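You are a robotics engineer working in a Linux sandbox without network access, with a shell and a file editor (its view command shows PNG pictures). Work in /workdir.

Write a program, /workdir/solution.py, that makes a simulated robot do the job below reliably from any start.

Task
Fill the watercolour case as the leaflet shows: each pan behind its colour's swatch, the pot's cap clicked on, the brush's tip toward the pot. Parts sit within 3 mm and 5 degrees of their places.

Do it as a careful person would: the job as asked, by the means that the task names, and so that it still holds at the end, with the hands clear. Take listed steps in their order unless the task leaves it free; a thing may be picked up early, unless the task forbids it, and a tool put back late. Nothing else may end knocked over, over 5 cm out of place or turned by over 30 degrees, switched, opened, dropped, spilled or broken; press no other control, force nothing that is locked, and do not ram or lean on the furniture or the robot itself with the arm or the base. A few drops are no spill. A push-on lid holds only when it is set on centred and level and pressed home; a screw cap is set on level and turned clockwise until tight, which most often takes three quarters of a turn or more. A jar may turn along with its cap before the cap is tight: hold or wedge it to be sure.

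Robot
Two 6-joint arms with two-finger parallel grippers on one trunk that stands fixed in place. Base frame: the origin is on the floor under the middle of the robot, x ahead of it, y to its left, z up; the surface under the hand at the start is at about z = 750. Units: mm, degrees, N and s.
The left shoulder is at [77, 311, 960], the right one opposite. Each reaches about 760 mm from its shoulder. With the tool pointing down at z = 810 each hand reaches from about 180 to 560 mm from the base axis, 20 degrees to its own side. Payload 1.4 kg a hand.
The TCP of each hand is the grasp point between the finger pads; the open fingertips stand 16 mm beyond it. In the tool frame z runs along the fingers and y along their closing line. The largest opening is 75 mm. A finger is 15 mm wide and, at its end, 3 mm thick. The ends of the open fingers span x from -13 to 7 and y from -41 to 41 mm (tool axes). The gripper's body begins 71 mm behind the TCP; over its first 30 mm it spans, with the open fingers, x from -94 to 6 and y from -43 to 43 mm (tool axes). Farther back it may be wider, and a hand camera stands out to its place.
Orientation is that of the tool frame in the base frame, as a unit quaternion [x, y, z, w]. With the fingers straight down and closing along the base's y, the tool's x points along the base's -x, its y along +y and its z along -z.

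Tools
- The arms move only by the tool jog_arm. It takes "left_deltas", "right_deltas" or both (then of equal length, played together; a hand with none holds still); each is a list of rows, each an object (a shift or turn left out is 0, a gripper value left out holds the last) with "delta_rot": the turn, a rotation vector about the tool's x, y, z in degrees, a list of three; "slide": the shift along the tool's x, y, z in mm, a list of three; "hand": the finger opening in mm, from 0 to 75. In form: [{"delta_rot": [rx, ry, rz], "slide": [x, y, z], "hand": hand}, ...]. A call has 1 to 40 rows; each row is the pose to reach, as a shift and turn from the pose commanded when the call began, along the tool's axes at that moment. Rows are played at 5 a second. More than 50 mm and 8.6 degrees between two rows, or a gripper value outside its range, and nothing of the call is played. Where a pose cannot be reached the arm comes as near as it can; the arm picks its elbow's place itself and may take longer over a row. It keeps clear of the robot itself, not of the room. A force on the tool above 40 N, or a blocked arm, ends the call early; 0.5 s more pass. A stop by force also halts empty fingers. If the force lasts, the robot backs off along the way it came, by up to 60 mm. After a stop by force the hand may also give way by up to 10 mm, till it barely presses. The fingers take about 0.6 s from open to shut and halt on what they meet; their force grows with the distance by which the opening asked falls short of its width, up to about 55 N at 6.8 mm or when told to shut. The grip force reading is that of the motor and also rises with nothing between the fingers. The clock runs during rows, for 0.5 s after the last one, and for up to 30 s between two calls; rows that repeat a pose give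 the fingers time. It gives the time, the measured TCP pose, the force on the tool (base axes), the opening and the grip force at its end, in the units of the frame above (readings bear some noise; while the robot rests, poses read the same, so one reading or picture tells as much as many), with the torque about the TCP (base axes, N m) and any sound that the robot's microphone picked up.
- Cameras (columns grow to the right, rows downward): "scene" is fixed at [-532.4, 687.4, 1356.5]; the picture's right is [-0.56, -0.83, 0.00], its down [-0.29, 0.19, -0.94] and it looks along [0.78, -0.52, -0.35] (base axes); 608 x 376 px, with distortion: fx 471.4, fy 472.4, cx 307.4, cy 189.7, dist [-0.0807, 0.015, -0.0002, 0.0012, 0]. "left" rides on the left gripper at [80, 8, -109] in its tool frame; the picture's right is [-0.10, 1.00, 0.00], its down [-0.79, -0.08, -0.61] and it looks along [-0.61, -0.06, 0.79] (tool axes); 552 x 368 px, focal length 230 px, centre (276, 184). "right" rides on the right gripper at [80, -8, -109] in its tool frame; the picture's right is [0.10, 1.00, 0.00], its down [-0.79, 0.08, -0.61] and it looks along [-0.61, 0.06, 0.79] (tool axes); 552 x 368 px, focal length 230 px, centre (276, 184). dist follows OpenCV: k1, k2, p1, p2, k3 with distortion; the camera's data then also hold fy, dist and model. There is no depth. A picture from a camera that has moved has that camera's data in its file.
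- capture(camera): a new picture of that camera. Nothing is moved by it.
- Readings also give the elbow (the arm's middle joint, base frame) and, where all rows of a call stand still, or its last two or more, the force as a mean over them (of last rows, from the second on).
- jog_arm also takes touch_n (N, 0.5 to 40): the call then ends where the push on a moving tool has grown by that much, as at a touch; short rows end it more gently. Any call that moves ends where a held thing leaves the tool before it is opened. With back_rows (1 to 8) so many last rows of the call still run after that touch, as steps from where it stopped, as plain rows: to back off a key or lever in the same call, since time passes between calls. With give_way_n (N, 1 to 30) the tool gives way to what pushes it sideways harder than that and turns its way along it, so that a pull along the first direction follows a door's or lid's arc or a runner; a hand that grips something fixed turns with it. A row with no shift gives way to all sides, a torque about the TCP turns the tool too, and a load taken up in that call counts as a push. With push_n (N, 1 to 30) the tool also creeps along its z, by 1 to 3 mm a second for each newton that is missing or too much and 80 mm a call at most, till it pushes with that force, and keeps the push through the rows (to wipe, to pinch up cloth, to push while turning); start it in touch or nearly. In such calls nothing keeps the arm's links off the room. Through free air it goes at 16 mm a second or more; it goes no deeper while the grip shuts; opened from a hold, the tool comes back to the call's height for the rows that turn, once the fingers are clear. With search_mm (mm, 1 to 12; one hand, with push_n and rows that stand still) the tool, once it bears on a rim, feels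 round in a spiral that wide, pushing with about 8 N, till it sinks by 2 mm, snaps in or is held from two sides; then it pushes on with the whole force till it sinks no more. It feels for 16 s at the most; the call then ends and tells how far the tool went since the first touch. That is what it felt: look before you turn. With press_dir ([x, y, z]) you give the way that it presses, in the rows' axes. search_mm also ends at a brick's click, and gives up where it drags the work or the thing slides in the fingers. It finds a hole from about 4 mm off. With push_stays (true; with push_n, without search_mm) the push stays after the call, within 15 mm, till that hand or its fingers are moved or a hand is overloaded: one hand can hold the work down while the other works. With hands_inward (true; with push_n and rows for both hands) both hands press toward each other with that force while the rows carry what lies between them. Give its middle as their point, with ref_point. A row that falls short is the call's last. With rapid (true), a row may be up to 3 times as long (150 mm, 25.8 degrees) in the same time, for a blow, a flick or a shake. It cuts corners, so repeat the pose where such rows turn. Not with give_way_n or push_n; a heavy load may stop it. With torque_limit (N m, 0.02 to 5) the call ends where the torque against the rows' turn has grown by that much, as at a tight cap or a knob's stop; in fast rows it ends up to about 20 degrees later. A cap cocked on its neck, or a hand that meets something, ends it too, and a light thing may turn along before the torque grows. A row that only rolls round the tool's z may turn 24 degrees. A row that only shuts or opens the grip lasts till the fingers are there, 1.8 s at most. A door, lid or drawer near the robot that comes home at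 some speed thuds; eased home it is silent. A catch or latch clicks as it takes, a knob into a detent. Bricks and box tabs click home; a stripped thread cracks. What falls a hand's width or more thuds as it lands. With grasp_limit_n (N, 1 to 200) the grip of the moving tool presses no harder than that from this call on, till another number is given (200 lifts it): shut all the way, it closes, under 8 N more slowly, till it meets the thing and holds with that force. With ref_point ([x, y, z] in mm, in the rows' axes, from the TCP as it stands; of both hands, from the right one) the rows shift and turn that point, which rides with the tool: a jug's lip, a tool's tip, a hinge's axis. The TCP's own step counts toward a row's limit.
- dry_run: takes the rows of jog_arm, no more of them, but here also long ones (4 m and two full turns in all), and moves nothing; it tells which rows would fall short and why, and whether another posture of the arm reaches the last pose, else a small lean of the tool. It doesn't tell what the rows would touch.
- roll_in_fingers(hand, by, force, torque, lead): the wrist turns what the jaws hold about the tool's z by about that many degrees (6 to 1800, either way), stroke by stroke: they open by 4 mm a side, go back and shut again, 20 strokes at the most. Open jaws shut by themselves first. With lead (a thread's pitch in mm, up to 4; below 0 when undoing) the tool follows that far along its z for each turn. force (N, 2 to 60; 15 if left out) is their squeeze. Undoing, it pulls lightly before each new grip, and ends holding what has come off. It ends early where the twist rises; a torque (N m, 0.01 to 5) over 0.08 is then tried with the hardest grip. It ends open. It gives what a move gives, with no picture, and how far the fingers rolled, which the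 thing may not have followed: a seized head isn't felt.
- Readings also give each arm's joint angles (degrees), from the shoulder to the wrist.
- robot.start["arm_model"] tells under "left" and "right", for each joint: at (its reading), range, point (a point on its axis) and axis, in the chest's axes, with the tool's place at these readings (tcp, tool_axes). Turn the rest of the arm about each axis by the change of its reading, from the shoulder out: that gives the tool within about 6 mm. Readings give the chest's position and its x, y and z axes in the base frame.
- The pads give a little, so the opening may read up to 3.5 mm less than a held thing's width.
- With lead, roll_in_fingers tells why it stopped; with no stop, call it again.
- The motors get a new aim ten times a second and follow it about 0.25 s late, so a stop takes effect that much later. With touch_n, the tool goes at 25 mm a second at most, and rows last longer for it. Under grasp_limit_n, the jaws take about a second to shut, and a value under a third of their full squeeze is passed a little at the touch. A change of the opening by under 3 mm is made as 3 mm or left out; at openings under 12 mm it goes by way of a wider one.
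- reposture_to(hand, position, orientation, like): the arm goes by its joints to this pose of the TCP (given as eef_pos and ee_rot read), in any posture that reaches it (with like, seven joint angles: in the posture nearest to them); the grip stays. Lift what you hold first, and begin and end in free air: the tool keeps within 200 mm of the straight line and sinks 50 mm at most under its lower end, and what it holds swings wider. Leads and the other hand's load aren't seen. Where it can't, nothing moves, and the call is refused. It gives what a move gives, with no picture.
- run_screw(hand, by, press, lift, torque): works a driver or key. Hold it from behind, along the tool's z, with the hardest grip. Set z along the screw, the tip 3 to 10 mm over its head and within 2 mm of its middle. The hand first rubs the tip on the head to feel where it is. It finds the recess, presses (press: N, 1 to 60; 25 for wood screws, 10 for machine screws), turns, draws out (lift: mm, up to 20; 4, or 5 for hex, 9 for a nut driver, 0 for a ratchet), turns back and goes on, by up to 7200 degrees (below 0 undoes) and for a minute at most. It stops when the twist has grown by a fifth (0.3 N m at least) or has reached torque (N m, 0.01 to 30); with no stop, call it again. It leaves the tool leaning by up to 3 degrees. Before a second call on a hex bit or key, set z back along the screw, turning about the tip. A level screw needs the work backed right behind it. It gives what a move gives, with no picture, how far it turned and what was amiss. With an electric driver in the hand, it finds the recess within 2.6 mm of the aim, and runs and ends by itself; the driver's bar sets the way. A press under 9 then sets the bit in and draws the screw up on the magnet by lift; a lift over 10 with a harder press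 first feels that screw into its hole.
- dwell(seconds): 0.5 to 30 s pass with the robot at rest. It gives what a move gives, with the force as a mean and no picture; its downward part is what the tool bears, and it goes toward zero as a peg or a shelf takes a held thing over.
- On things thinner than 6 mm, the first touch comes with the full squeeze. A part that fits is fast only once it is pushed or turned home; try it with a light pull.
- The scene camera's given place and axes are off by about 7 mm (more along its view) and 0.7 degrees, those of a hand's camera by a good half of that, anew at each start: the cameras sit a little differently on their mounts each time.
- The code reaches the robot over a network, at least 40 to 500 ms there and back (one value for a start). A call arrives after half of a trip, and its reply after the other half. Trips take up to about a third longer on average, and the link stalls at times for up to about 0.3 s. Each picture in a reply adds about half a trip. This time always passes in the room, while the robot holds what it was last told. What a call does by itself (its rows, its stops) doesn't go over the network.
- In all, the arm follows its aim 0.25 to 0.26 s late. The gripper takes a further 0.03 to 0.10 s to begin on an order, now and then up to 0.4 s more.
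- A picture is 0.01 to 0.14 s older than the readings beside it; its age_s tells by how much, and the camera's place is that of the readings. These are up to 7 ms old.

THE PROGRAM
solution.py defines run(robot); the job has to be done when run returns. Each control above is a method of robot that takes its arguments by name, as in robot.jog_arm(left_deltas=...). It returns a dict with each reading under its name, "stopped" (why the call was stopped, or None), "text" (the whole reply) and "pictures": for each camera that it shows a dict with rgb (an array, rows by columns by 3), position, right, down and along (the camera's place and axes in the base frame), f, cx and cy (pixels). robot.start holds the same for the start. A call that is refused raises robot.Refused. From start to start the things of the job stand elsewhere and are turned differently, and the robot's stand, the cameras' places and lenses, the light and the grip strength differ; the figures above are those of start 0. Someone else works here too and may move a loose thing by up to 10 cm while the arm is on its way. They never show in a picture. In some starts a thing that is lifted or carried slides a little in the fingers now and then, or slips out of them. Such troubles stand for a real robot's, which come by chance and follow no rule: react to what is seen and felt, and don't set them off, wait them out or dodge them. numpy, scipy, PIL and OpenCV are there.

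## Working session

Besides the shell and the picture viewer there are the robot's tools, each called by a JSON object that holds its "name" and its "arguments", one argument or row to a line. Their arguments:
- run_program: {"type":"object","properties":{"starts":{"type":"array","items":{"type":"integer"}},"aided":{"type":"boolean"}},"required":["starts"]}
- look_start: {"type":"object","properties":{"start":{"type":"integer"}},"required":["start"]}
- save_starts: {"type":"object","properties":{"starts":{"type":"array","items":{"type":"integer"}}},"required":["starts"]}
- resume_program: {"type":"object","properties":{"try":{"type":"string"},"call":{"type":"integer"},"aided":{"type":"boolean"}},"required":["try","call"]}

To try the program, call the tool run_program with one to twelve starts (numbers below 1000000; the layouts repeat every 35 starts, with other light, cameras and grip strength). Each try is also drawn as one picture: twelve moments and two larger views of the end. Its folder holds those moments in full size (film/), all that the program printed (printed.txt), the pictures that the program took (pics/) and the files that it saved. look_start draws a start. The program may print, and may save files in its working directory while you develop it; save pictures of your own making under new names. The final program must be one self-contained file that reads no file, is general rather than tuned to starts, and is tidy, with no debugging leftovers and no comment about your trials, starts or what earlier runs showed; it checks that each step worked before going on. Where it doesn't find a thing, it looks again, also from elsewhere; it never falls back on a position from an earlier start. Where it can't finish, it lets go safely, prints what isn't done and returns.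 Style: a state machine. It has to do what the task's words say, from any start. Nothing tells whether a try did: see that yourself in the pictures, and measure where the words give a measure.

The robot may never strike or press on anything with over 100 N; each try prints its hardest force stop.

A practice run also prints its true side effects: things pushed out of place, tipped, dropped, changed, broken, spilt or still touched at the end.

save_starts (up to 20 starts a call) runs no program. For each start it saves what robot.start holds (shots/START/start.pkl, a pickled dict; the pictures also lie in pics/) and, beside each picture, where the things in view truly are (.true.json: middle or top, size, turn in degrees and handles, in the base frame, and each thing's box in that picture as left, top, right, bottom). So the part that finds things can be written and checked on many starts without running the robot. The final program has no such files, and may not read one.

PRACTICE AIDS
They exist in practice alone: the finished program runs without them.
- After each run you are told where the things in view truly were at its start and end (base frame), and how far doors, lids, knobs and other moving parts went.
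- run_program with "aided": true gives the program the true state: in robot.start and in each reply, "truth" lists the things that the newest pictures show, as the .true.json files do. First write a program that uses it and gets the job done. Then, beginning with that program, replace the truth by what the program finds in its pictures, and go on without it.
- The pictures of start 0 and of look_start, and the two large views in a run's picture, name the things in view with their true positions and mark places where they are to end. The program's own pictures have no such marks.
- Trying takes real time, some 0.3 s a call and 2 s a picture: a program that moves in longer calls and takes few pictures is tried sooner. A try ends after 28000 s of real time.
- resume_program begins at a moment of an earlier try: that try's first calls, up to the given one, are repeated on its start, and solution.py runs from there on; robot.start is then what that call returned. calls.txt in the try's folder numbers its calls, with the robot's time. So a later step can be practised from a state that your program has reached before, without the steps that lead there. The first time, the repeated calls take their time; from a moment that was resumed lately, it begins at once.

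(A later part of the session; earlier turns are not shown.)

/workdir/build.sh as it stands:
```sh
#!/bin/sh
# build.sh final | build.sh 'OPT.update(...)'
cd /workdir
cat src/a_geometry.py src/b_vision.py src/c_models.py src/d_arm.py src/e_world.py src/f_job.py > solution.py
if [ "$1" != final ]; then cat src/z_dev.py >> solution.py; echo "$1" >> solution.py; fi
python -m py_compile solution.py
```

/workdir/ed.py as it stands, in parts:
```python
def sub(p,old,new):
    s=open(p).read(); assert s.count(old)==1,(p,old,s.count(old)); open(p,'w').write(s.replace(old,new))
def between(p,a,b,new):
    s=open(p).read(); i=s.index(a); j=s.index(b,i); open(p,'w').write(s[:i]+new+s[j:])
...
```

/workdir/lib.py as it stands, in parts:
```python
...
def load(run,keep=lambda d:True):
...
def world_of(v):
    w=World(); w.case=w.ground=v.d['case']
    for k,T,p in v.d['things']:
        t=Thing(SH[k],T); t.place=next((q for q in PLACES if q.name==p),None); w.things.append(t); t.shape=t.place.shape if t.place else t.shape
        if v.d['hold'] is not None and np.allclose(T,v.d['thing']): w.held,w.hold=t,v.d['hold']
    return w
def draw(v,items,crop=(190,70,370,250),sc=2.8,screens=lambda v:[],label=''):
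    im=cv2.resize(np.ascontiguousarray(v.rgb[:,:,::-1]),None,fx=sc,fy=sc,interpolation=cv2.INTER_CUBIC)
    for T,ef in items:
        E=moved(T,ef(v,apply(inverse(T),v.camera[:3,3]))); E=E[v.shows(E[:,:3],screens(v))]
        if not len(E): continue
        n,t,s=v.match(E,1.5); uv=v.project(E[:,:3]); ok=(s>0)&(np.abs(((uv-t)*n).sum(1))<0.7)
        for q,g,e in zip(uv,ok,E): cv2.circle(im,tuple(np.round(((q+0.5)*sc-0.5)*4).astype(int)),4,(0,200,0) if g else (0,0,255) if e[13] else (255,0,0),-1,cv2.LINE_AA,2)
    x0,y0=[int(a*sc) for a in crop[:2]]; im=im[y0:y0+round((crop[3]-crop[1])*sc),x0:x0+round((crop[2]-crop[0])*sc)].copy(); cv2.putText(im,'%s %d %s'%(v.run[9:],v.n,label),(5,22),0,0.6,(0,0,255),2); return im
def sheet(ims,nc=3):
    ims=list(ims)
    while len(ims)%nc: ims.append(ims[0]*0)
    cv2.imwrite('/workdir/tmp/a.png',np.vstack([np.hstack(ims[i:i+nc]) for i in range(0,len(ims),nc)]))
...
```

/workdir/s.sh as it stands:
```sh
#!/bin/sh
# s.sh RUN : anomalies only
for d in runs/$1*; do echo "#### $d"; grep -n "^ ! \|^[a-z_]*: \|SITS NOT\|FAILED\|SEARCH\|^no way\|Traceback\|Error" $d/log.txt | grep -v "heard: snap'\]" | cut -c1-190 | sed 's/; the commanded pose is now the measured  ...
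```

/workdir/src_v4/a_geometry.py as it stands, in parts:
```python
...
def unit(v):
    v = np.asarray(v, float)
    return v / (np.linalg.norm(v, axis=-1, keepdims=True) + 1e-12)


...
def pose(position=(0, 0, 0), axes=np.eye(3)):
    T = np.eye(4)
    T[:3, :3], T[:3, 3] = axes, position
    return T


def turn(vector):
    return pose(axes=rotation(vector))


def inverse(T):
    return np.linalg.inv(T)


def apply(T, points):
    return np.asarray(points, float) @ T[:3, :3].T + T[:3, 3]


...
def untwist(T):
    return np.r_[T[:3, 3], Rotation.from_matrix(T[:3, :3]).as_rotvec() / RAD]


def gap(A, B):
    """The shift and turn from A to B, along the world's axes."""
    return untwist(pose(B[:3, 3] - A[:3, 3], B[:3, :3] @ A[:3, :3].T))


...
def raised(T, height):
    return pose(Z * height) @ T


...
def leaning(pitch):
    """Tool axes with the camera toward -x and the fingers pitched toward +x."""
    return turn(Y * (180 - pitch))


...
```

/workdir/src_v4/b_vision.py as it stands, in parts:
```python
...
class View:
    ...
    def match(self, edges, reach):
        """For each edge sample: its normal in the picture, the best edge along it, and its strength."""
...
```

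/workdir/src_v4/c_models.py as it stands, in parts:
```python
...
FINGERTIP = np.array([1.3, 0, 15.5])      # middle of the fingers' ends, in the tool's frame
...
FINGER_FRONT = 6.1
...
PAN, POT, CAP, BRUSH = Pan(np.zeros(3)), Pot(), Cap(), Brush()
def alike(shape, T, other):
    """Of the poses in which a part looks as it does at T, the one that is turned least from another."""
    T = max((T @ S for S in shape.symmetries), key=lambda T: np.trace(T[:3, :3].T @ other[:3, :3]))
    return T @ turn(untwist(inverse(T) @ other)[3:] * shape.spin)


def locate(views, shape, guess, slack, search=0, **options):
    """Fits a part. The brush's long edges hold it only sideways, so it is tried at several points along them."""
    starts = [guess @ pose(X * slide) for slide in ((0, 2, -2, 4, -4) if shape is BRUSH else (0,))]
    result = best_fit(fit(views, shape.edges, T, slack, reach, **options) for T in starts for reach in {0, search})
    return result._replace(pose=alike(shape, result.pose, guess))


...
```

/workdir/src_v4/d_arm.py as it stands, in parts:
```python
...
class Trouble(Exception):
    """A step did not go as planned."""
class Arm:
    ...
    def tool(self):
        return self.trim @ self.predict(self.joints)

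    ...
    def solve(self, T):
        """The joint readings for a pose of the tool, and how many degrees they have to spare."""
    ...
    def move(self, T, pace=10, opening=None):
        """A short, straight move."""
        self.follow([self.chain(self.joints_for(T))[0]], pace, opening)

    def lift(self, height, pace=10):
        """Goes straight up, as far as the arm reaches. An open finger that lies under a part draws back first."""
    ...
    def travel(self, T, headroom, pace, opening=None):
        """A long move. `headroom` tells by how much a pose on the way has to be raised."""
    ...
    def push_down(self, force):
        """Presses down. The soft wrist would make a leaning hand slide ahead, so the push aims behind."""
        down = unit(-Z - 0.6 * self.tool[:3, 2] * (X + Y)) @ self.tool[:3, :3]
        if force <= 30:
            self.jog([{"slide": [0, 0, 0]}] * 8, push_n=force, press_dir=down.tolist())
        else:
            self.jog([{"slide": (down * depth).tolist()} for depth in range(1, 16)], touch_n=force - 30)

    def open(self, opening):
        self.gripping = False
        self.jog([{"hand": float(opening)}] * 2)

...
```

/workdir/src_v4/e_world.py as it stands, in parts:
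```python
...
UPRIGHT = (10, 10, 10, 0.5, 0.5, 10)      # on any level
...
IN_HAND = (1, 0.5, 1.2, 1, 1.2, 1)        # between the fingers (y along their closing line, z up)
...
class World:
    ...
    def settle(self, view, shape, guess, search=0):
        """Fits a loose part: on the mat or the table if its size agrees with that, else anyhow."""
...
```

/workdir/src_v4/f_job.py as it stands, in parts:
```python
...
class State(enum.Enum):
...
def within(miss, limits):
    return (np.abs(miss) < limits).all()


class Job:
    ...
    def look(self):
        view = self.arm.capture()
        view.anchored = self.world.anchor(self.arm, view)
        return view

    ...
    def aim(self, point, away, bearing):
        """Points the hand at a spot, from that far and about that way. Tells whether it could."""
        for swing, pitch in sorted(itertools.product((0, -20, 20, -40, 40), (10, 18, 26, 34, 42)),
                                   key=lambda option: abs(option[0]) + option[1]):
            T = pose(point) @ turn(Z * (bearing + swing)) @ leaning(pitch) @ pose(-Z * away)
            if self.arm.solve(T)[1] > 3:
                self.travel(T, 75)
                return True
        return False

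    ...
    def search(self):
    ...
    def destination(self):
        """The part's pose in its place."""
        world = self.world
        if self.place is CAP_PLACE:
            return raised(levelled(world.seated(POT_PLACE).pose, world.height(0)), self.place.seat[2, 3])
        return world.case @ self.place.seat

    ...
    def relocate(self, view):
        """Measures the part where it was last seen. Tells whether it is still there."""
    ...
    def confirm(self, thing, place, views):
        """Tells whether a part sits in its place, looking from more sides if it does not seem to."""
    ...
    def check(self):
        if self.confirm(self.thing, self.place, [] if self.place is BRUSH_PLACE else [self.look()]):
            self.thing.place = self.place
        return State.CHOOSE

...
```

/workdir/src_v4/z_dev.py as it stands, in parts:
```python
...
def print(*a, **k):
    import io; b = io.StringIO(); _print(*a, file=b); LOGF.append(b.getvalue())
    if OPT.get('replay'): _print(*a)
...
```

```bash
cd /workdir && ./s.sh 029 ; grep -n "== PRESS" -A45 runs/029_start151/log.txt | cut -c1-260
```

```text
#### runs/029_start141
#### runs/029_start145
221:   #372 A1.6 q0.75 s0.44 RELOC FAILED [90.6 -215.0 -8.6 39.3] t0 q0.00/0.00 fz-8.6 miss [3.6 -2.9 49.7] err[49.6 -27.0 -0.5]
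228:   #382 A0.3 q0.84 s0.10 RELOC FAILED [41.0 -188.1 -8.1 135.9] t0 q0.82/0.60 fz-6.1 miss [0.0 -1.5 -0.6] err[0.1 -0.2 0.0]
229:pick: the part has gone
231:== SEARCH water pot #383 t 633.6
233: ! searched water pot [40 -188 -9 0 0 143] true ([561.0, -238.0, 782.0], -92.0, 0) err[-0.6 0.0 -0.5]
249:   #413 A1.7 q0.99 s0.24 SITS NOT water pot [0.2 1.4 3.2 -1.5 -0.5 0.0] q0.79/0.63 seated 0.57 askew 0.63 err[-0.3 1.8 3.3]
#### runs/029_start148
151:   #249 none q0.89 s0.07 RELOC FAILED [1.2 -330.3 -8.6 -1.7] t0 q0.07/0.04 fz-8.8 miss [-0.5 0.0 46.1] err[-19.8 -81.3 0.0]
#### runs/029_start149
#### runs/029_start151
134: ! #216 t=338.1 ['stopped in row 7 (left hand): the held thing left the tool']
135:put: stopped in row 7 (left hand): the held thing left the tool
137:== SEARCH blue pan #218 t 341.0
140: ! searched blue pan [-8 187 9 0 2 -176] true ([512.0, 137.0, 787.0], -87.0, 0) err[-0.1 -0.1 -0.4]
231: ! #378 t=586.8 ['stopped in row 6 (right hand): the held thing left the tool']
232:pick: stopped in row 6 (right hand): the held thing left the tool
236:   #383 A3.2 q0.98 s0.12 RELOC FAILED [-8.9 -149.4 -8.6 148.5] t0 q0.10/0.13 fz-9.1 miss [-1.7 -2.4 44.3] err[-98.9 64.6 -0.5]
269: ! #437 t=678.6 ['stopped in row 1 (right hand): the force on the tool passed its limit at 40 N (the readings are from after the stop)']
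270:check: stopped in row 1 (right hand): the force on the tool passed its limit at 40 N (the readings are from after the stop)
272: ! #438 t=679.8 ['stopped in row 3 (right hand): the force on the tool passed its limit at 40 N (the readings are from after the stop)']
273:recover: stopped in row 3 (right hand): the force on the tool passed its limit at 40 N (the readings are from after the stop)
275:recover: out of reach
277:recover: out of reach
279:recover: out of reach
281:recover: out of reach
283:recover: out of reach
285:recover: out of reach
287:recover: out of reach
289:recover: out of reach
291:recover: out of reach
293:recover: out of reach
#### runs/029_start153
#### runs/029_start155
#### runs/029_start157
261:== PRESS pot cap #425 t 656.7
262-   #426 A2.5 q0.92 s0.41 reloc [25.6 -101.4 37.1 -0.1] t1 q0.98/0.91 fz37.1 err[-0.3 -0.4 -0.3]
263-   push 8 [554.5 -151.0 837.0] lean 6 [-3.6, -2.1, 7.7]
264-   push 14 [553.8 -150.5 835.0] lean 5 [-1.8, -1.2, 15.0]
265-   push 20 [553.4 -149.9 833.7] lean 5 [2.0, -0.7, 21.0]
266- ! #433 t=673.3 ['heard: snap']
267-   push 25 [552.9 -150.1 831.2] lean 5 [-3.4, -2.6, 24.6]
268-== CHECK pot cap #435 t 676.6
269- ! #437 t=678.6 ['stopped in row 1 (right hand): the force on the tool passed its limit at 40 N (the readings are from after the stop); the commanded pose is now the measured one']
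270-check: stopped in row 1 (right hand): the force on the tool passed its limit at 40 N (the readings are from after the stop); the commanded pose is now the measured one
271-== RECOVER pot cap #437 t 678.6
272- ! #438 t=679.8 ['stopped in row 3 (right hand): the force on the tool passed its limit at 40 N (the readings are from after the stop); the commanded pose is now the measured one']
273-recover: stopped in row 3 (right hand): the force on the tool passed its limit at 40 N (the readings are from after the stop); the commanded pose is now the measured one
274-== RECOVER pot cap #438 t 679.8
275-recover: out of reach
276-== RECOVER pot cap #438 t 679.8
277-recover: out of reach
278-== RECOVER pot cap #438 t 679.8
279-recover: out of reach
280-== RECOVER pot cap #438 t 679.8
281-recover: out of reach
282-== RECOVER pot cap #438 t 679.8
283-recover: out of reach
284-== RECOVER pot cap #438 t 679.8
285-recover: out of reach
286-== RECOVER pot cap #438 t 679.8
287-recover: out of reach
288-== RECOVER pot cap #438 t 679.8
289-recover: out of reach
290-== RECOVER pot cap #438 t 679.8
291-recover: out of reach
292-== RECOVER pot cap #438 t 679.8
293-recover: out of reach
294-== FINISH pot cap #438 t 679.8
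295-Not done: pot cap, brush
296-calls 439 pics 178 cpu 71 troubles 12
```

```bash
cd /workdir && cat > tmp/t7.py <<'E'
exec(open('/workdir/lib.py').read())
start,LOG=pickle.load(open('runs/029_start151/rec.pkl','rb'))
for i in range(424,len(LOG)):
    k,a,o=LOG[i]
    if k!='jog': print(i+1,'cap'); continue
    side='right' if 'right_deltas' in a else 'left'; rows=a[side+'_deltas']
    print(i+1,side,len(rows),'last',np.round(rows[-1].get('slide',0),0),np.round(rows[-1].get('delta_rot',0),0),rows[-1].get('hand'),{x:y for x,y in a.items() if 'deltas' not in x and x!='press_dir'},'->',o[side+'_eef_pos'],o[side+'_joint angles'],'F',o[side+'_force'],o[side+'_grip_width'])
print(start['arm_model']['right']['range'])
print(LOG[436][2]['text'][:600]); print([ (np.round(r['slide']),np.round(r['delta_rot'])) for r in LOG[436][1]['right_deltas']])
E
OMP_NUM_THREADS=1 python tmp/t7.py; ls runs/029_start151/film
```

```text
425 right 3 last [ -1.   1. -20.] [-0.  0.  0.] 63.0 {} -> [537.3, -141.0, 866.5] [19.0, 43.5, 0.0, 70.7, 44.7, 100.4, 34.7] F [0.1, -0.1, -0.7] 63.0
426 cap
427 right 12 last [-13.   2.  11.] [ 4. 12. 16.] 0.0 {} -> [554.6, -144.3, 862.7] [15.4, 62.7, 0.0, 35.3, 72.3, 95.0, 49.0] F [-8.2, -2.4, -1.9] 0.0
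428 cap
429 right 4 last [ 0. -1. 19.] [0. 1. 0.] None {} -> [557.3, -143.8, 846.2] [15.2, 64.3, 0.0, 36.0, 70.3, 94.5, 49.2] F [-5.8, -2.0, -0.3] 0.0
430 right 8 last [0 0 0] 0 None {'push_n': 8} -> [555.8, -142.8, 839.2] [15.3, 64.1, 0.0, 38.0, 68.8, 94.3, 49.2] F [-3.6, -2.1, 7.7] 0.0
431 right 8 last [0 0 0] 0 None {'push_n': 14} -> [555.0, -142.3, 837.3] [15.2, 63.7, 0.0, 39.1, 68.0, 93.8, 49.2] F [-1.8, -1.2, 15.0] 0.0
432 right 8 last [0 0 0] 0 None {'push_n': 20} -> [554.6, -141.7, 836.0] [15.2, 63.5, 0.0, 39.8, 67.4, 93.6, 49.2] F [2.0, -0.7, 21.0] 0.0
433 right 8 last [0 0 0] 0 None {'push_n': 25} -> [554.0, -141.9, 833.4] [15.2, 63.4, 0.0, 40.6, 66.8, 93.4, 49.1] F [-3.4, -2.6, 24.6] 0.0
434 right 6 last [ -5.   3. -30.] [-0. -0.  0.] None {} -> [559.8, -140.8, 845.5] [15.3, 65.6, 0.0, 33.6, 71.2, 94.1, 49.2] F [-3.2, -1.2, 0.5] 0.0
435 right 4 last [ -2.   2. -20.] [-0.  0.  0.] 60.0 {} -> [577.5, -134.6, 865.6] [15.6, 66.3, 0.0, 27.9, 71.4, 94.5, 49.6] F [-12.4, -4.3, -3.6] 59.7
436 cap
437 right 16 last [ 21. -30. -33.] [ -7.   1. -60.] 75.0 {} -> [573.4, -135.4, 852.9] [15.7, 67.3, 0.0, 28.8, 71.2, 94.7, 49.6] F [9.7, 3.1, -0.3] 74.9
438 right 4 last [ -3.   2. -12.] [-0. -0.  0.] None {} -> [574.4, -135.6, 848.5] [15.6, 67.9, 0.0, 28.5, 71.0, 94.7, 49.6] F [-7.0, -1.7, -5.1] 74.9
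439 right 24 last [  78. -358. -158.] [  3.   8. -31.] None {} -> [278.3, -384.6, 947.2] [-18.8, -4.4, 0.0, 115.6, 62.6, 89.5, -14.9] F [2.6, -1.1, 1.5] 74.9
[[-148.0, 173.0], [-88.0, 118.0], [0.0, 0.0], [2.0, 175.0], [-88.0, 88.0], [2.0, 178.0], [-118.0, 118.0]]
clock: 678.6
left_eef_pos: [300.8, 396.7, 945.2]
left_ee_rot: [-0.006, 1.0, -0.001, 0.005]
left_force: [-0.9, 0.0, -0.9]
left_ft_torque: [0.01, 0.01, 0.0]
left_grip_width: 50.2
left_gripper_force: 0.1
left_joint angles: [-19.0, 6.4, 0.0, 105.8, 67.4, 89.7, -18.3]
left_elbow: [107.0, 316.0, 1222.1]
right_eef_pos: [573.4, -135.4, 852.9]
right_ee_rot: [0.294, 0.948, 0.026, 0.115]
right_force: [9.7, 3.1, -0.3]
right_ft_torque: [0.01, 0.0, 0.0]
right_grip_width: 74.9
right_gripper_force: 0.1
right_joint angles: [15.7, 67.3, 0.0, 28.8, 71.2, 94.7, 49.6]
right_elbow: [314.0, -228.9, 1062.1]
right joi
[(array([ 0., -0.,  0.]), array([-0., -0.,  0.])), (array([ 3., -2., -3.]), array([-0.,  0., -5.])), (array([ 6., -5., -6.]), array([ -1.,   1., -10.])), (array([ 8., -8., -9.]), array([ -1.,   1., -15.])), (array([ 10., -10., -11.]), array([ -2.,   1., -20.])), (array([ 12., -13., -14.]), array([ -3.,   1., -25.])), (array([ 14., -16., -17.]), array([ -3.,   2., -30.])), (array([ 15., -18., -20.]), array([ -4.,   2., -35.])), (array([ 17., -21., -22.]), array([ -4.,   2., -40.])), (array([ 18., -23., -25.]), array([ -5.,   2., -45.])), (array([ 19., -25., -28.]), array([ -6.,   2., -50.])), (array([ 20., -28., -30.]), array([ -6.,   2., -55.])), (array([ 21., -30., -33.]), array([ -7.,   1., -60.])), (array([ 21., -30., -33.]), array([ -7.,   1., -60.])), (array([ 21., -30., -33.]), array([ -7.,   1., -60.])), (array([ 21., -30., -33.]), array([ -7.,   1., -60.]))]
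00_0s.png
01_29s.png
02_74s.png
03_99s.png
04_124s.png
05_156s.png
06_220s.png
07_277s.png
08_345s.png
09_433s.png
10_605s.png
11_686s.png
```

View /workdir/runs/029_start151/film.png

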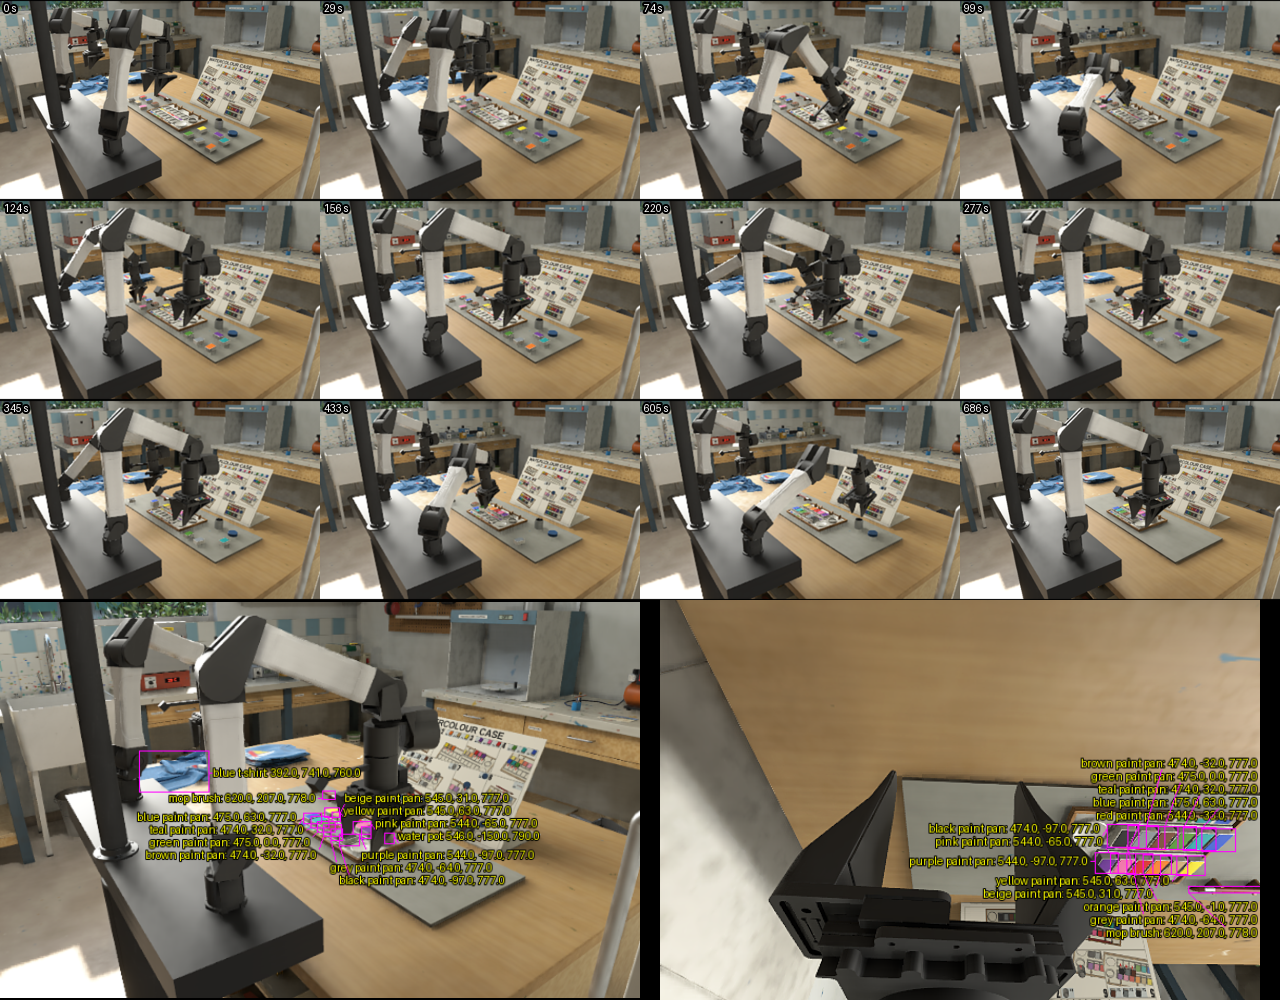

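```bash
cd /workdir && cat > tmp/t8.py <<'E'
import pickle,glob,numpy as np
R=[]
for d in sorted(glob.glob('runs/02[1-9]_*')):
    try: start,LOG=pickle.load(open(d+'/rec.pkl','rb'))
    except Exception: continue
    last={}
    for i,(k,a,o) in enumerate(LOG):
        if k!='jog': continue
        side='right' if 'right_deltas' in a else 'left'
        if 'push_n' not in a: R.append((o[side+'_joint angles'][3],np.linalg.norm(o[side+'_force']),bool(o['stopped'] and 'limit' in o['stopped'])))
        if o['stopped'] and 'limit' in o['stopped']: print(d,i+1,o[side+'_joint angles'],o[side+'_eef_pos'])
        if d[5:8]=='029' and last.get('push') and 'push_n' not in a:
            p=np.array(last['o'][side+'_eef_pos']); o2=LOG[i+1][2]
            print(d,'after push: elbow',o[side+'_joint angles'][3],o2[side+'_joint angles'][3],'rose',np.round(o[side+'_eef_pos']-p),np.round(np.array(o2[side+'_eef_pos'])-o[side+'_eef_pos']),o2[side+'_force'])
        last=dict(push='push_n' in a,o=o)
R=np.array(R,float)
for lo,hi in zip((15,22,25,28,31,35,40,50,70),(22,25,28,31,35,40,50,70,180)):
    m=(R[:,0]>=lo)&(R[:,0]<hi)
    if m.any(): print(lo,hi,m.sum(),np.percentile(R[m,1],[50,90,99,100]).round(1),R[m,2].sum())
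E
OMP_NUM_THREADS=1 python tmp/t8.py; python - <<'E'
import pickle
start,LOG=pickle.load(open('/workdir/runs/029_start151/rec.pkl','rb'))
for i in (432,433,434): print([l for l in LOG[i][2]['text'].split('\n') if not l.startswith(('left','right','chest'))])
E
```

```text
runs/029_start141 after push: elbow 46.2 48.5 rose [-7. -3. 10.] [-7. -1. 16.] [4.8, 1.5, -0.3]
runs/029_start145 after push: elbow 36.3 31.0 rose [ 1.  1. 20.] [-2.  1. 21.] [-5.2, -1.5, -0.4]
runs/029_start148 after push: elbow 37.8 36.3 rose [-1. -1. 17.] [-6.  0. 18.] [0.3, 0.6, -0.9]
runs/029_start149 after push: elbow 42.2 42.9 rose [-2. -0. 19.] [-6.  0. 17.] [3.9, 0.7, 1.0]
runs/029_start151 after push: elbow 33.6 27.9 rose [ 6.  1. 12.] [18.  6. 20.] [-12.4, -4.3, -3.6]
runs/029_start151 437 [15.7, 67.3, 0.0, 28.8, 71.2, 94.7, 49.6] [573.4, -135.4, 852.9]
runs/029_start151 438 [15.6, 67.9, 0.0, 28.5, 71.0, 94.7, 49.6] [574.4, -135.6, 848.5]
runs/029_start153 after push: elbow 45.2 43.8 rose [-4.  0. 12.] [-4.  0. 19.] [4.5, 0.7, 0.2]
runs/029_start155 after push: elbow 36.1 33.4 rose [ 0.  1. 13.] [-2. -0. 22.] [-5.6, -1.4, -0.3]
runs/029_start157 after push: elbow 43.0 45.0 rose [-4. -1. 11.] [-9.  2. 17.] [5.2, 2.0, 0.1]
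15 22 1 [1.1 1.1 1.1 1.1] 0.0
22 25 2 [7.5 9.2 9.5 9.6] 0.0
25 28 5 [ 6.  10.9 13.3 13.6] 0.0
28 31 16 [ 6.1  9.  10.  10.2] 2.0
31 35 50 [ 4.7  8.1 11.6 12.1] 0.0
35 40 211 [ 4.6  8.7 11.5 12.5] 0.0
40 50 1199 [ 4.1  7.  11.2 12.6] 0.0
50 70 3147 [ 3.2  6.  14.4 33.1] 0.0
70 180 2912 [ 2.2  3.8  6.9 29.5] 0.0
['clock: 673.3', 'heard: snap']
['clock: 675.2']
['clock: 676.6']
```

```bash
cd /workdir && grep -h "push 8" runs/02[4-9]*/log.txt | awk '{print $3,$4,$7}' | sort | uniq -c | sort -k2 | head -30; python - <<'E'
from ed import *
between(D,"    def lift(self","    def travel(self",'''    def lift(self, height, pace=10, least_spare=-1):
        """Goes up, as straight as the arm reaches. An open finger that lies under a part draws back first."""
        if not self.gripping and abs(self.tool[2, 1]) > 0.2:
            self.move(self.tool @ pose(-Z * 14), pace)
        inward = unit(self.points[1] - self.tool[:3, 3])
        poses = [pose(way * height) @ self.tool for way in (Z, 0.7 * Z, 0.4 * Z, -self.tool[:3, 2], Z + inward)]
        spares = [min(self.solve(inverse(self.trim) @ T)[1], least_spare) for T in poses]
        if max(spares) >= -1:
            self.move(poses[np.argmax(spares)], pace)

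''')
E
cat ed.py; grep -n "def lift" -A14 src/d_arm.py
```

```text
      1 [537.3 -239.1 6
      1 [540.1 -212.1 6
      1 [541.4 -93.5 19
      1 [542.6 -143.0 6
      1 [543.8 -59.5 20
      1 [543.9 -105.4 16
      1 [544.2 -106.0 16
      1 [544.5 -143.0 6
      1 [554.5 -151.0 6
      1 [554.9 -163.4 8
      1 [584.6 -106.7 24
      1 [594.2 -107.3 26
      1 [594.2 -95.2 25
      1 [595.2 -106.3 27
      1 [595.9 -104.2 27
def sub(p,old,new):
    s=open(p).read(); assert s.count(old)==1,(p,old,s.count(old)); open(p,'w').write(s.replace(old,new))
def between(p,a,b,new):
    s=open(p).read(); i=s.index(a); j=s.index(b,i); open(p,'w').write(s[:i]+new+s[j:])
A,B,C,D,E,F,G=('/workdir/src/'+n+'.py' for n in 'a_geometry b_vision c_models d_arm e_world f_job z_dev'.split())
137:    def lift(self, height, pace=10, least_spare=-1):
138-        """Goes up, as straight as the arm reaches. An open finger that lies under a part draws back first."""
139-        if not self.gripping and abs(self.tool[2, 1]) > 0.2:
140-            self.move(self.tool @ pose(-Z * 14), pace)
141-        inward = unit(self.points[1] - self.tool[:3, 3])
142-        poses = [pose(way * height) @ self.tool for way in (Z, 0.7 * Z, 0.4 * Z, -self.tool[:3, 2], Z + inward)]
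143-        spares = [min(self.solve(inverse(self.trim) @ T)[1], least_spare) for T in poses]
144-        if max(spares) >= -1:
145-            self.move(poses[np.argmax(spares)], pace)
146-
147-    def travel(self, T, headroom, pace, opening=None):
148-        """A long move. `headroom` tells by how much a pose on the way has to be raised."""
149-        self.trim, self.parked = np.eye(4), False
150-        start, joints = self.tool, self.joints_for(T)
151-        count = 2 + int(max(distance(start, T) / 20, np.abs(joints - self.joints).max() / 5))
```

```bash
cd /workdir && python - <<'E'
from ed import *
between(F,"    def check(self):","    # ---- ending",'''    def check(self):
        views = [] if self.place is BRUSH_PLACE else [self.look()]
        self.thing.place = self.place if self.confirm(self.thing, self.place, views) else None
        return State.CHOOSE

    def press_pose(self):
        """The tool's pose with its shut fingers on the cap, as upright as the arm well reaches."""
        top, options = pose(apply(self.destination(), Z * (CAP.height + 2))), []
        for pitch, yaw in itertools.product(range(6, 40, 2), range(-45, 46, 15)):
            tool = top @ turn(Z * yaw) @ leaning(pitch) @ pose((-FINGER_FRONT, 0, -FINGERTIP[2]))
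            spare = min(self.arm.solve(T)[1] for T in (tool, raised(tool, 30)))
            if spare > 2:
                options.append((pitch + abs(yaw) / 30 + 3 * max(0, 6 - spare), tool))
        if not options:
            raise Trouble("the cap is out of reach")
        return min(options, key=lambda option: option[0])[1]

    def press(self):
        arm, cap = self.arm, self.thing
        if not self.relocate(self.look()) and not arm.heard_snap:
            return State.CHOOSE
        miss = gap(self.destination(), alike(CAP, cap.pose, self.destination()))
        if not arm.heard_snap and within(miss, (3, 3, 4.5, 6, 6, 180)):
            tool = self.press_pose()
            self.travel(raised(tool, 20), 0)
            self.look()
            arm.move(raised(tool, 3))
            for force in (8, 14, 20, 25, 30, 38):
                arm.push_down(force)
                if arm.heard_snap or np.hypot(*gap(tool, arm.tool)[:2]) > 7:
                    break
            self.note_click()
            arm.lift(30)
            arm.move(arm.tool @ pose(-Z * 20), 20, 60)
        self.note_click()
        return State.CHECK if self.clicked else State.CHOOSE

''')
E
grep -n "clicked\|heard_snap" src/*.py
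```

```text
src/d_arm.py:30:        self.parked, self.measured, self.gripping, self.heard_snap = True, False, False, False
src/d_arm.py:101:        self.heard_snap |= any(sound in str(reply.get("heard")) for sound in ("snap", "click"))
src/f_job.py:40:        self.last_seen, self.blocked, self.clicked = {}, [], False
src/f_job.py:129:            ready = place is not CAP_PLACE or world.seated(POT_PLACE) and not self.clicked
src/f_job.py:274:        self.first_hold, self.slipped_hold, arm.heard_snap = world.hold, world.hold, False
src/f_job.py:376:            if within(miss, (2.5, 2.5, 0.65 * shape.rim, 4, 4, 3)) or shape is CAP and self.arm.heard_snap:
src/f_job.py:455:        if not self.relocate(self.look()) and not arm.heard_snap:
src/f_job.py:458:        if not arm.heard_snap and within(miss, (3, 3, 4.5, 6, 6, 180)):
src/f_job.py:465:                if arm.heard_snap or np.hypot(*gap(tool, arm.tool)[:2]) > 7:
src/f_job.py:471:        return State.CHECK if self.clicked else State.CHOOSE
```

```bash
cd /workdir && python - <<'E'
from ed import *
sub(F,"""            self.note_click()
            arm.lift(30)
            arm.move(arm.tool @ pose(-Z * 20), 20, 60)
        self.note_click()
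        return State.CHECK if self.clicked else State.CHOOSE
""","""            arm.lift(30)
            arm.move(arm.tool @ pose(-Z * 20), 20, 60)
        if not arm.heard_snap:
            return State.CHOOSE
        self.clicked, cap.place = True, CAP_PLACE
        return State.CHECK
""")
sub(F,"""        arm.lift(30)
        if not all(arm.measured for arm in self.arms):
            return State.SURVEY
        if not world.held:
            return State.CHOOSE
""","""        arm.lift(30, least_spare=3)
        if not all(arm.measured for arm in self.arms):
            return State.SURVEY
        if not world.held:
            return State.PRESS if self.place is CAP_PLACE and arm.heard_snap and not self.clicked else State.CHOOSE
""")
sub(F,"            if self.arm.solve(T)[1] > 3:\n                self.travel(T, 75)","            if self.arm.solve(T)[1] > 4:\n                self.travel(T, 75)")
E
./build.sh pass; sed -n 215,260p runs/029_start145/log.txt | cut -c1-200; sed -n 128,145p runs/029_start151/log.txt | cut -c1-200
```

```text
   #362 A1.3 q0.92 s0.51 hold [1.9 -0.4 -0.1] q1.00/0.89 at [0.4 0.0 8.5 0.3 0.1 -0.1] err[0.5 -0.3 0.1]
   #364 A1.1 q0.90 s0.44 hold [2.2 -0.4 -0.4] q1.00/0.85 at [-0.4 0.3 -0.4 -0.1 0.3 -0.2] err[-0.3 0.1 -0.8]
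== CHECK black pan #367 t 600.0
   #368 A2.9 q0.93 s0.59 sits black pan [-0.4 -0.3 -0.2 0.0 0.1 0.2] q1.00/0.86 seated 0.86 askew 0.90 err[-0.3 0.5 0.4]
== PLAN water pot right cost 3.2 pitch 24 open 54  cpu 3.1
== PICK water pot #368 t 600.0
   #372 A1.6 q0.75 s0.44 RELOC FAILED [90.6 -215.0 -8.6 39.3] t0 q0.00/0.00 fz-8.6 miss [3.6 -2.9 49.7] err[49.6 -27.0 -0.5]
== PLAN water pot right cost 1.2 pitch 6 open 54  cpu 0.8
== PICK water pot #372 t 616.9
   #374 A2.8 q0.85 s0.23 reloc [41.5 -189.1 -5.0 135.9] t2 q1.00/0.75 fz-4.3 miss [-0.7 -0.5 39.1] err[1.1 -1.5 3.1]
   #376 A0.8 q0.85 s0.17 reloc [41.1 -188.0 -8.1 135.9] t0 q0.76/0.57 fz-6.4 miss [-2.0 0.8 21.3] err[0.2 0.0 0.0]
   #378 A1.2 q0.85 s0.10 reloc [41.1 -188.0 -8.1 135.9] t0 q0.70/0.57 fz-6.7 miss [0.6 -1.8 -2.2] err[0.1 0.0 0.0]
   #380 A0.9 q0.84 s0.10 reloc [41.0 -188.1 -8.1 135.9] t0 q0.82/0.60 fz-6.7 miss [0.1 1.5 1.8] err[0.1 -0.2 0.0]
   #382 A0.3 q0.84 s0.10 RELOC FAILED [41.0 -188.1 -8.1 135.9] t0 q0.82/0.60 fz-6.1 miss [0.0 -1.5 -0.6] err[0.1 -0.2 0.0]
pick: the part has gone
== RECOVER water pot #382 t 631.2
== SEARCH water pot #383 t 633.6
   #385 A2.9 q0.90 s0.74
 ! searched water pot [40 -188 -9 0 0 143] true ([561.0, -238.0, 782.0], -92.0, 0) err[-0.6 0.0 -0.5]
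== PLAN water pot right cost 1.2 pitch 6 open 54  cpu 1.0
== PICK water pot #385 t 639.2
   #387 A2.4 q0.89 s0.25 reloc [41.1 -189.0 -4.5 142.8] t2 q0.99/0.74 fz-3.5 miss [-0.5 0.8 45.6] err[0.5 -1.6 3.6]
   #389 A2.5 q0.80 s0.14 reloc [40.5 -188.2 -8.0 142.8] t0 q0.81/0.60 fz-6.5 miss [1.8 -0.5 19.0] err[-0.5 -0.2 0.1]
   #391 none q0.77 s0.04 reloc [40.3 -185.9 -7.0 142.8] t1 q0.93/0.72 fz-6.8 miss [-1.4 0.2 -2.1] err[-0.5 1.8 1.1]
   #393 none q0.80 s0.04 reloc [40.7 -186.1 -6.4 142.8] t1 q1.00/0.74 fz-6.3 miss [-0.5 -0.3 -2.9] err[-0.1 1.6 1.7]
   #395 none q0.81 s0.04 reloc [40.6 -186.1 -6.3 142.8] t1 q0.98/0.73 fz-6.1 miss [-0.3 -0.4 -2.3] err[-0.2 1.6 1.8]
   #397 none q0.71 s0.05 hold [-0.5 -0.4 0.4] q0.99/0.70 w 39.0 err[-0.4 1.4 1.5]
== PUT water pot #398 t 660.6
   #401 A1.3 q0.98 s0.24 hold [-0.2 -0.4 0.0] q0.58/0.54 at [-0.2 1.3 26.0 0.5 0.1 0.0] err[-0.5 -0.1 0.1] TILT2
   #403 A1.0 q0.97 s0.24 hold [-0.2 -0.5 -0.1] q0.58/0.56 at [-0.3 0.7 16.5 0.3 -0.1 0.0] err[-0.6 0.4 0.6]
   #405 A1.4 q0.97 s0.23 hold [-0.1 -0.5 -0.1] q0.62/0.56 at [0.1 0.8 14.0 0.3 0.0 0.0] err[-0.2 0.5 0.1]
   #407 A0.9 q0.95 s0.23 hold [-0.1 -0.5 -0.1] q0.64/0.57 at [-0.4 0.7 12.3 0.3 0.0 0.0] err[-0.7 0.4 0.4]
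   #409 A0.7 q0.96 s0.23 SLIP [-1.2 -1.1 3.7] q0.72/0.53 at [0.4 -1.0 3.7 -3.6 0.2 0.1] err[0.1 0.2 0.7]
== CHECK water pot #412 t 685.5
   #413 A1.7 q0.99 s0.24 SITS NOT water pot [0.2 1.4 3.2 -1.5 -0.5 0.0] q0.79/0.63 seated 0.57 askew 0.63 err[-0.3 1.8 3.3]
   #416 A0.9 q0.94 s0.72 sits water pot [-0.2 0.4 0.1 0.0 -0.1 0.0] q0.91/0.78 seated 0.78 askew 0.85 err[-0.6 0.2 0.2]
== PLAN pot cap right cost 4.0 pitch 18 open 57  cpu 3.9
== PICK pot cap #416 t 693.6
   #418 none q0.97 s0.03 reloc [88.9 -302.6 -9.1 136.2] t0 q0.92/0.76 fz-9.2 miss [-0.1 -4.6 43.2] err[-1.1 -2.5 -0.5]
   #420 none q0.95 s0.02 reloc [88.3 -303.6 -9.4 136.2] t0 q0.89/0.68 fz-9.6 miss [2.6 -2.3 17.2] err[-1.7 -3.6 -0.8]
   #422 none q0.62 s0.00 reloc [88.4 -304.5 -9.6 136.2] t0 q0.84/0.56 fz-9.7 miss [0.0 1.6 1.2] err[-1.6 -4.5 -1.0]
   #424 none q0.00 s0.00 reloc [88.4 -303.8 -9.6 136.2] t0 q0.81/0.55 fz-9.7 miss [0.7 1.7 -0.6] err[-1.6 -3.8 -1.0]
   #426 none q0.83 s0.00 reloc [88.6 -302.8 -8.8 136.2] t0 q0.81/0.56 fz-8.7 miss [0.0 1.4 -0.8] err[-1.4 -2.7 -0.2]
   #428 none q0.00 s0.00 hold [0.0 -0.7 -0.1] q0.57/0.45 w 42.0 err[-1.4 -3.3 -0.4]
== PUT pot cap #429 t 715.3
   #431 A2.1 q0.92 s0.60 hold [0.0 -0.6 0.1] q0.68/0.60 at [-3.5 2.5 17.0 0.6 0.4 0.0] err[0.0 -0.3 -0.4]
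== PICK blue pan #204 t 314.3
   #208 A3.0 q0.80 s0.39 reloc [0.3 262.0 -8.9 175.7] t0 q1.00/0.82 fz-9.8 miss [4.0 2.8 49.7] err[0.3 0.0 -0.3]
   #210 none q0.77 s0.29 reloc [0.1 260.8 -9.6 175.8] t0 q1.00/0.83 fz-9.8 miss [0.7 0.2 18.8] err[0.1 -1.2 -1.0]
   #212 A1.9 q0.80 s0.25 reloc [-0.4 262.2 -8.2 176.4] t0 q0.93/0.82 fz-7.7 miss [0.4 0.3 -1.1] err[-0.4 0.2 0.4]
   #214 A0.6 q0.81 s0.23 hold [0.2 -2.4 0.7] q1.00/0.83 w 26.4 err[-0.2 0.2 -0.6]
== PUT blue pan #215 t 335.2
 ! #216 t=338.1 ['stopped in row 7 (left hand): the held thing left the tool; the commanded pose is now the measured one']
put: stopped in row 7 (left hand): the held thing left the tool; the commanded pose is now the measured one
== RECOVER blue pan #216 t 338.1
== SEARCH blue pan #218 t 341.0
   #220 A1.3 q0.88 s0.71
   #222 A1.2 q0.86 s0.75
 ! searched blue pan [-8 187 9 0 2 -176] true ([512.0, 137.0, 787.0], -87.0, 0) err[-0.1 -0.1 -0.4]
== PLAN blue pan left cost 0.9 pitch 6 open 41  cpu 0.0
== PICK blue pan #222 t 349.7
   #224 A2.3 q0.88 s0.58 reloc [-8.9 186.8 9.8 -177.0] t0 q1.00/0.92 fz9.5 miss [3.2 0.3 47.5] err[-0.9 -0.2 0.4]
   #226 A0.6 q0.84 s0.52 reloc [-8.6 186.9 9.4 -176.9] t0 q1.00/0.90 fz9.4 miss [-1.3 1.4 16.4] err[-0.6 -0.1 0.0]
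   #228 A0.7 q0.82 s0.43 reloc [-8.6 186.6 9.5 -177.1] t1 q0.96/0.85 fz9.6 miss [0.0 0.3 -0.9] err[-0.6 -0.3 0.1]
```

```bash
cd /workdir && cat > tmp/t9.py <<'E'
exec(open('/workdir/lib.py').read())
V=load('029_start145',lambda d:d['n'] in (376,382,401,409,428,431)); ims=[]
for n,v in V.items():
    sh=POT if 'water' in v.d['place'] else CAP; w=world_of(v)
    if n<390:
        r=w.settle(v,sh,v.d['thing'],12); T=r.pose; print(n,r[1:],untwist(inverse(w.case)@T))
        f=locate([v],sh,v.d['thing'],UPRIGHT,12); print('  free',f[1:],untwist(inverse(w.case)@f.pose))
    else:
        T=locate([v],sh,v.tool@v.d['hold'],IN_HAND,screens=lambda v:[]).pose
    ims.append(draw(v,[(T,sh.edges)],crop=(170,50,390,250),sc=2.2))
sheet(ims)
E
OMP_NUM_THREADS=1 python tmp/t9.py
```

```text
376 (np.float64(0.7552500302693637), np.float64(0.7552500302693637), np.float64(0.5699505670850729)) [  41.15 -187.99   -8.09    0.28    0.01  135.89]
  free (np.float64(0.9999999999999998), np.float64(0.9999999999999998), np.float64(0.7556389106976792)) [  41.12 -188.39   -6.43    2.31   -0.48  135.88]
382 (np.float64(0.544224702081169), np.float64(0.544224702081169), np.float64(0.40225257167270706)) [  40.62 -187.51   -8.46    0.14   -0.04  135.89]
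  free (np.float64(0.9552354007638565), np.float64(0.9552354007638565), np.float64(0.7159484966299473)) [  41.83 -189.3    -6.07    0.59   -0.    135.89]
```

View /workdir/tmp/a.png

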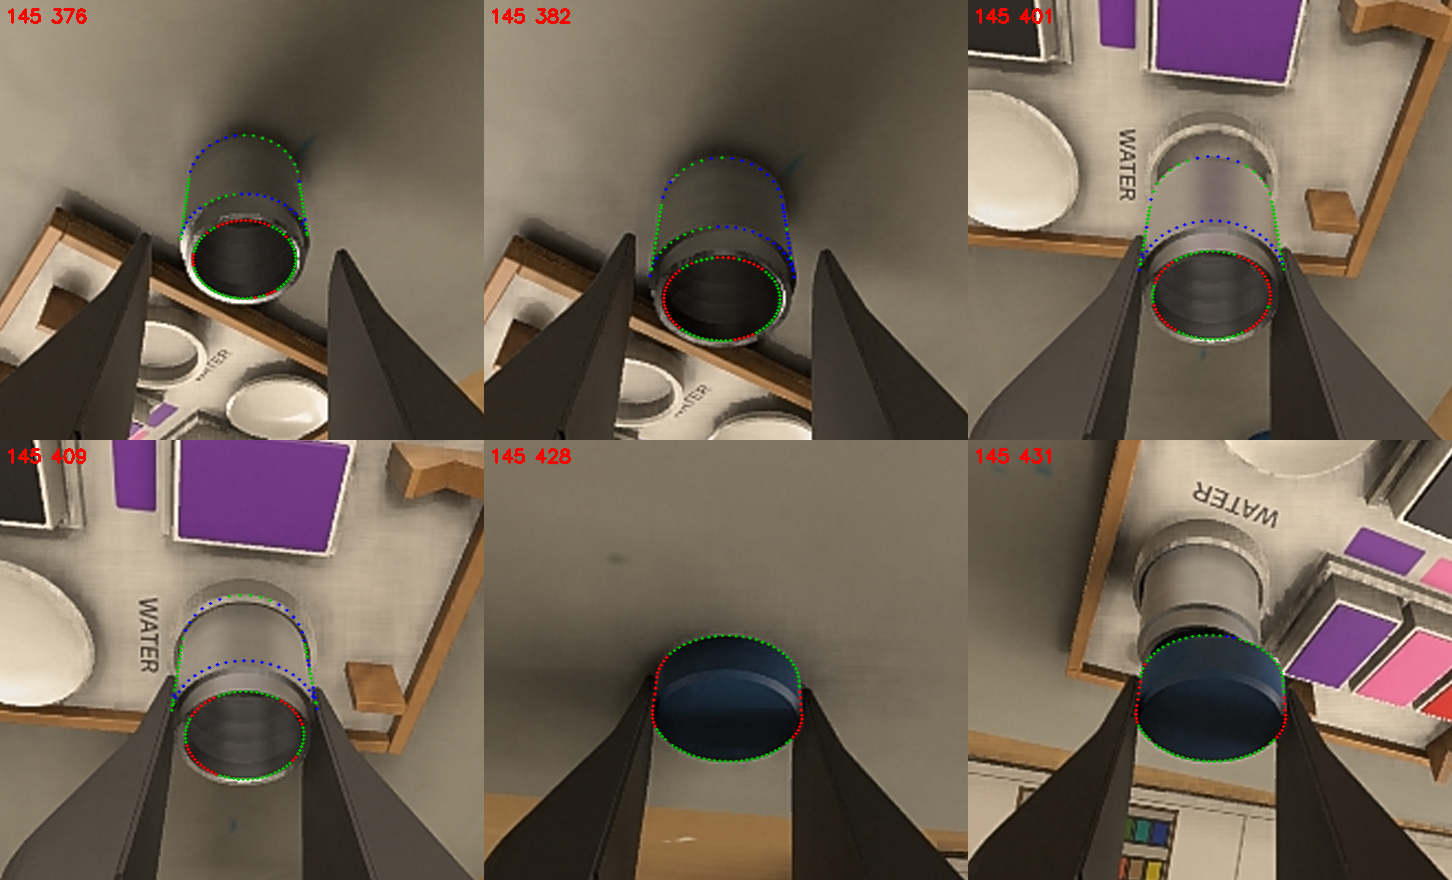

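```bash
cd /workdir && cat > tmp/q.py <<'E'
import re,glob,sys,collections,numpy as np
Q=collections.defaultdict(list)
for d in sorted(glob.glob('runs/'+sys.argv[1])):
    kind=None
    try: L=open(d+'/log.txt').read().split('\n')
    except Exception: continue
    for l in L:
        m=re.match(r'== ([A-Z_]+) (.*?) #',l)
        if m: kind=m[2].split()[-1]; st=m[1]
        m=re.search(r' (reloc|hold|SLIP|sits) .* q(\d\.\d+)/',l)
        if m and kind: Q[kind,m[1].replace('SLIP','hold')].append((float(m[2]),d[5:].replace('_start','/')+l.split()[0]))
for k,v in sorted(Q.items()):
    v.sort(); print(k,len(v),'median',v[len(v)//2][0],v[:5])
E
python tmp/q.py '02[4-9]*'
```

```text
('brush', 'hold') 84 median 0.73 [(0.47, '024/106#515'), (0.47, '024/106#519'), (0.48, '024/106#521'), (0.49, '024/106#517'), (0.51, '024/106#512')]
('brush', 'reloc') 52 median 0.83 [(0.67, '024/138#447'), (0.67, '024/138#449'), (0.69, '024/106#510'), (0.72, '024/144#449'), (0.73, '024/106#506')]
('brush', 'sits') 13 median 0.51 [(0.31, '029/141#515'), (0.37, '029/153#452'), (0.38, '024/130#563'), (0.41, '024/106#534'), (0.41, '029/148#482')]
('cap', 'hold') 120 median 0.81 [(0.52, '026/112#210'), (0.57, '029/145#428'), (0.59, '026/112#109'), (0.61, '029/149#448'), (0.61, '029/157#429')]
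('cap', 'reloc') 94 median 0.9 [(0.63, '026/112#107'), (0.63, '026/112#206'), (0.69, '026/112#208'), (0.72, '026/112#204'), (0.74, '028/112#117')]
('cap', 'sits') 14 median 0.98 [(0.87, '024/112#449'), (0.89, '029/145#449'), (0.91, '029/155#444'), (0.95, '024/130#537'), (0.95, '024/144#441')]
('pan', 'hold') 1108 median 0.99 [(0.73, '024/106#169'), (0.78, '024/106#94'), (0.78, '029/149#208'), (0.8, '024/106#102'), (0.8, '024/106#114')]
('pan', 'reloc') 739 median 1.0 [(0.66, '024/112#76'), (0.68, '024/144#277'), (0.69, '024/112#78'), (0.7, '024/112#80'), (0.7, '029/153#141')]
('pan', 'sits') 168 median 1.0 [(0.76, '029/141#77'), (0.8, '024/130#83'), (0.8, '024/141#100'), (0.81, '024/141#394'), (0.81, '024/144#79')]
('pot', 'hold') 130 median 0.9 [(0.5, '024/130#421'), (0.58, '029/145#401'), (0.58, '029/145#403'), (0.6, '024/130#407'), (0.62, '029/145#405')]
('pot', 'reloc') 88 median 0.95 [(0.57, '025/141#92'), (0.57, '025/141#96'), (0.63, '025/141#94'), (0.65, '024/130#488'), (0.7, '029/145#378')]
('pot', 'sits') 17 median 0.95 [(0.87, '028/112#107'), (0.88, '024/112#422'), (0.9, '024/130#510'), (0.9, '024/144#410'), (0.91, '029/145#416')]
```

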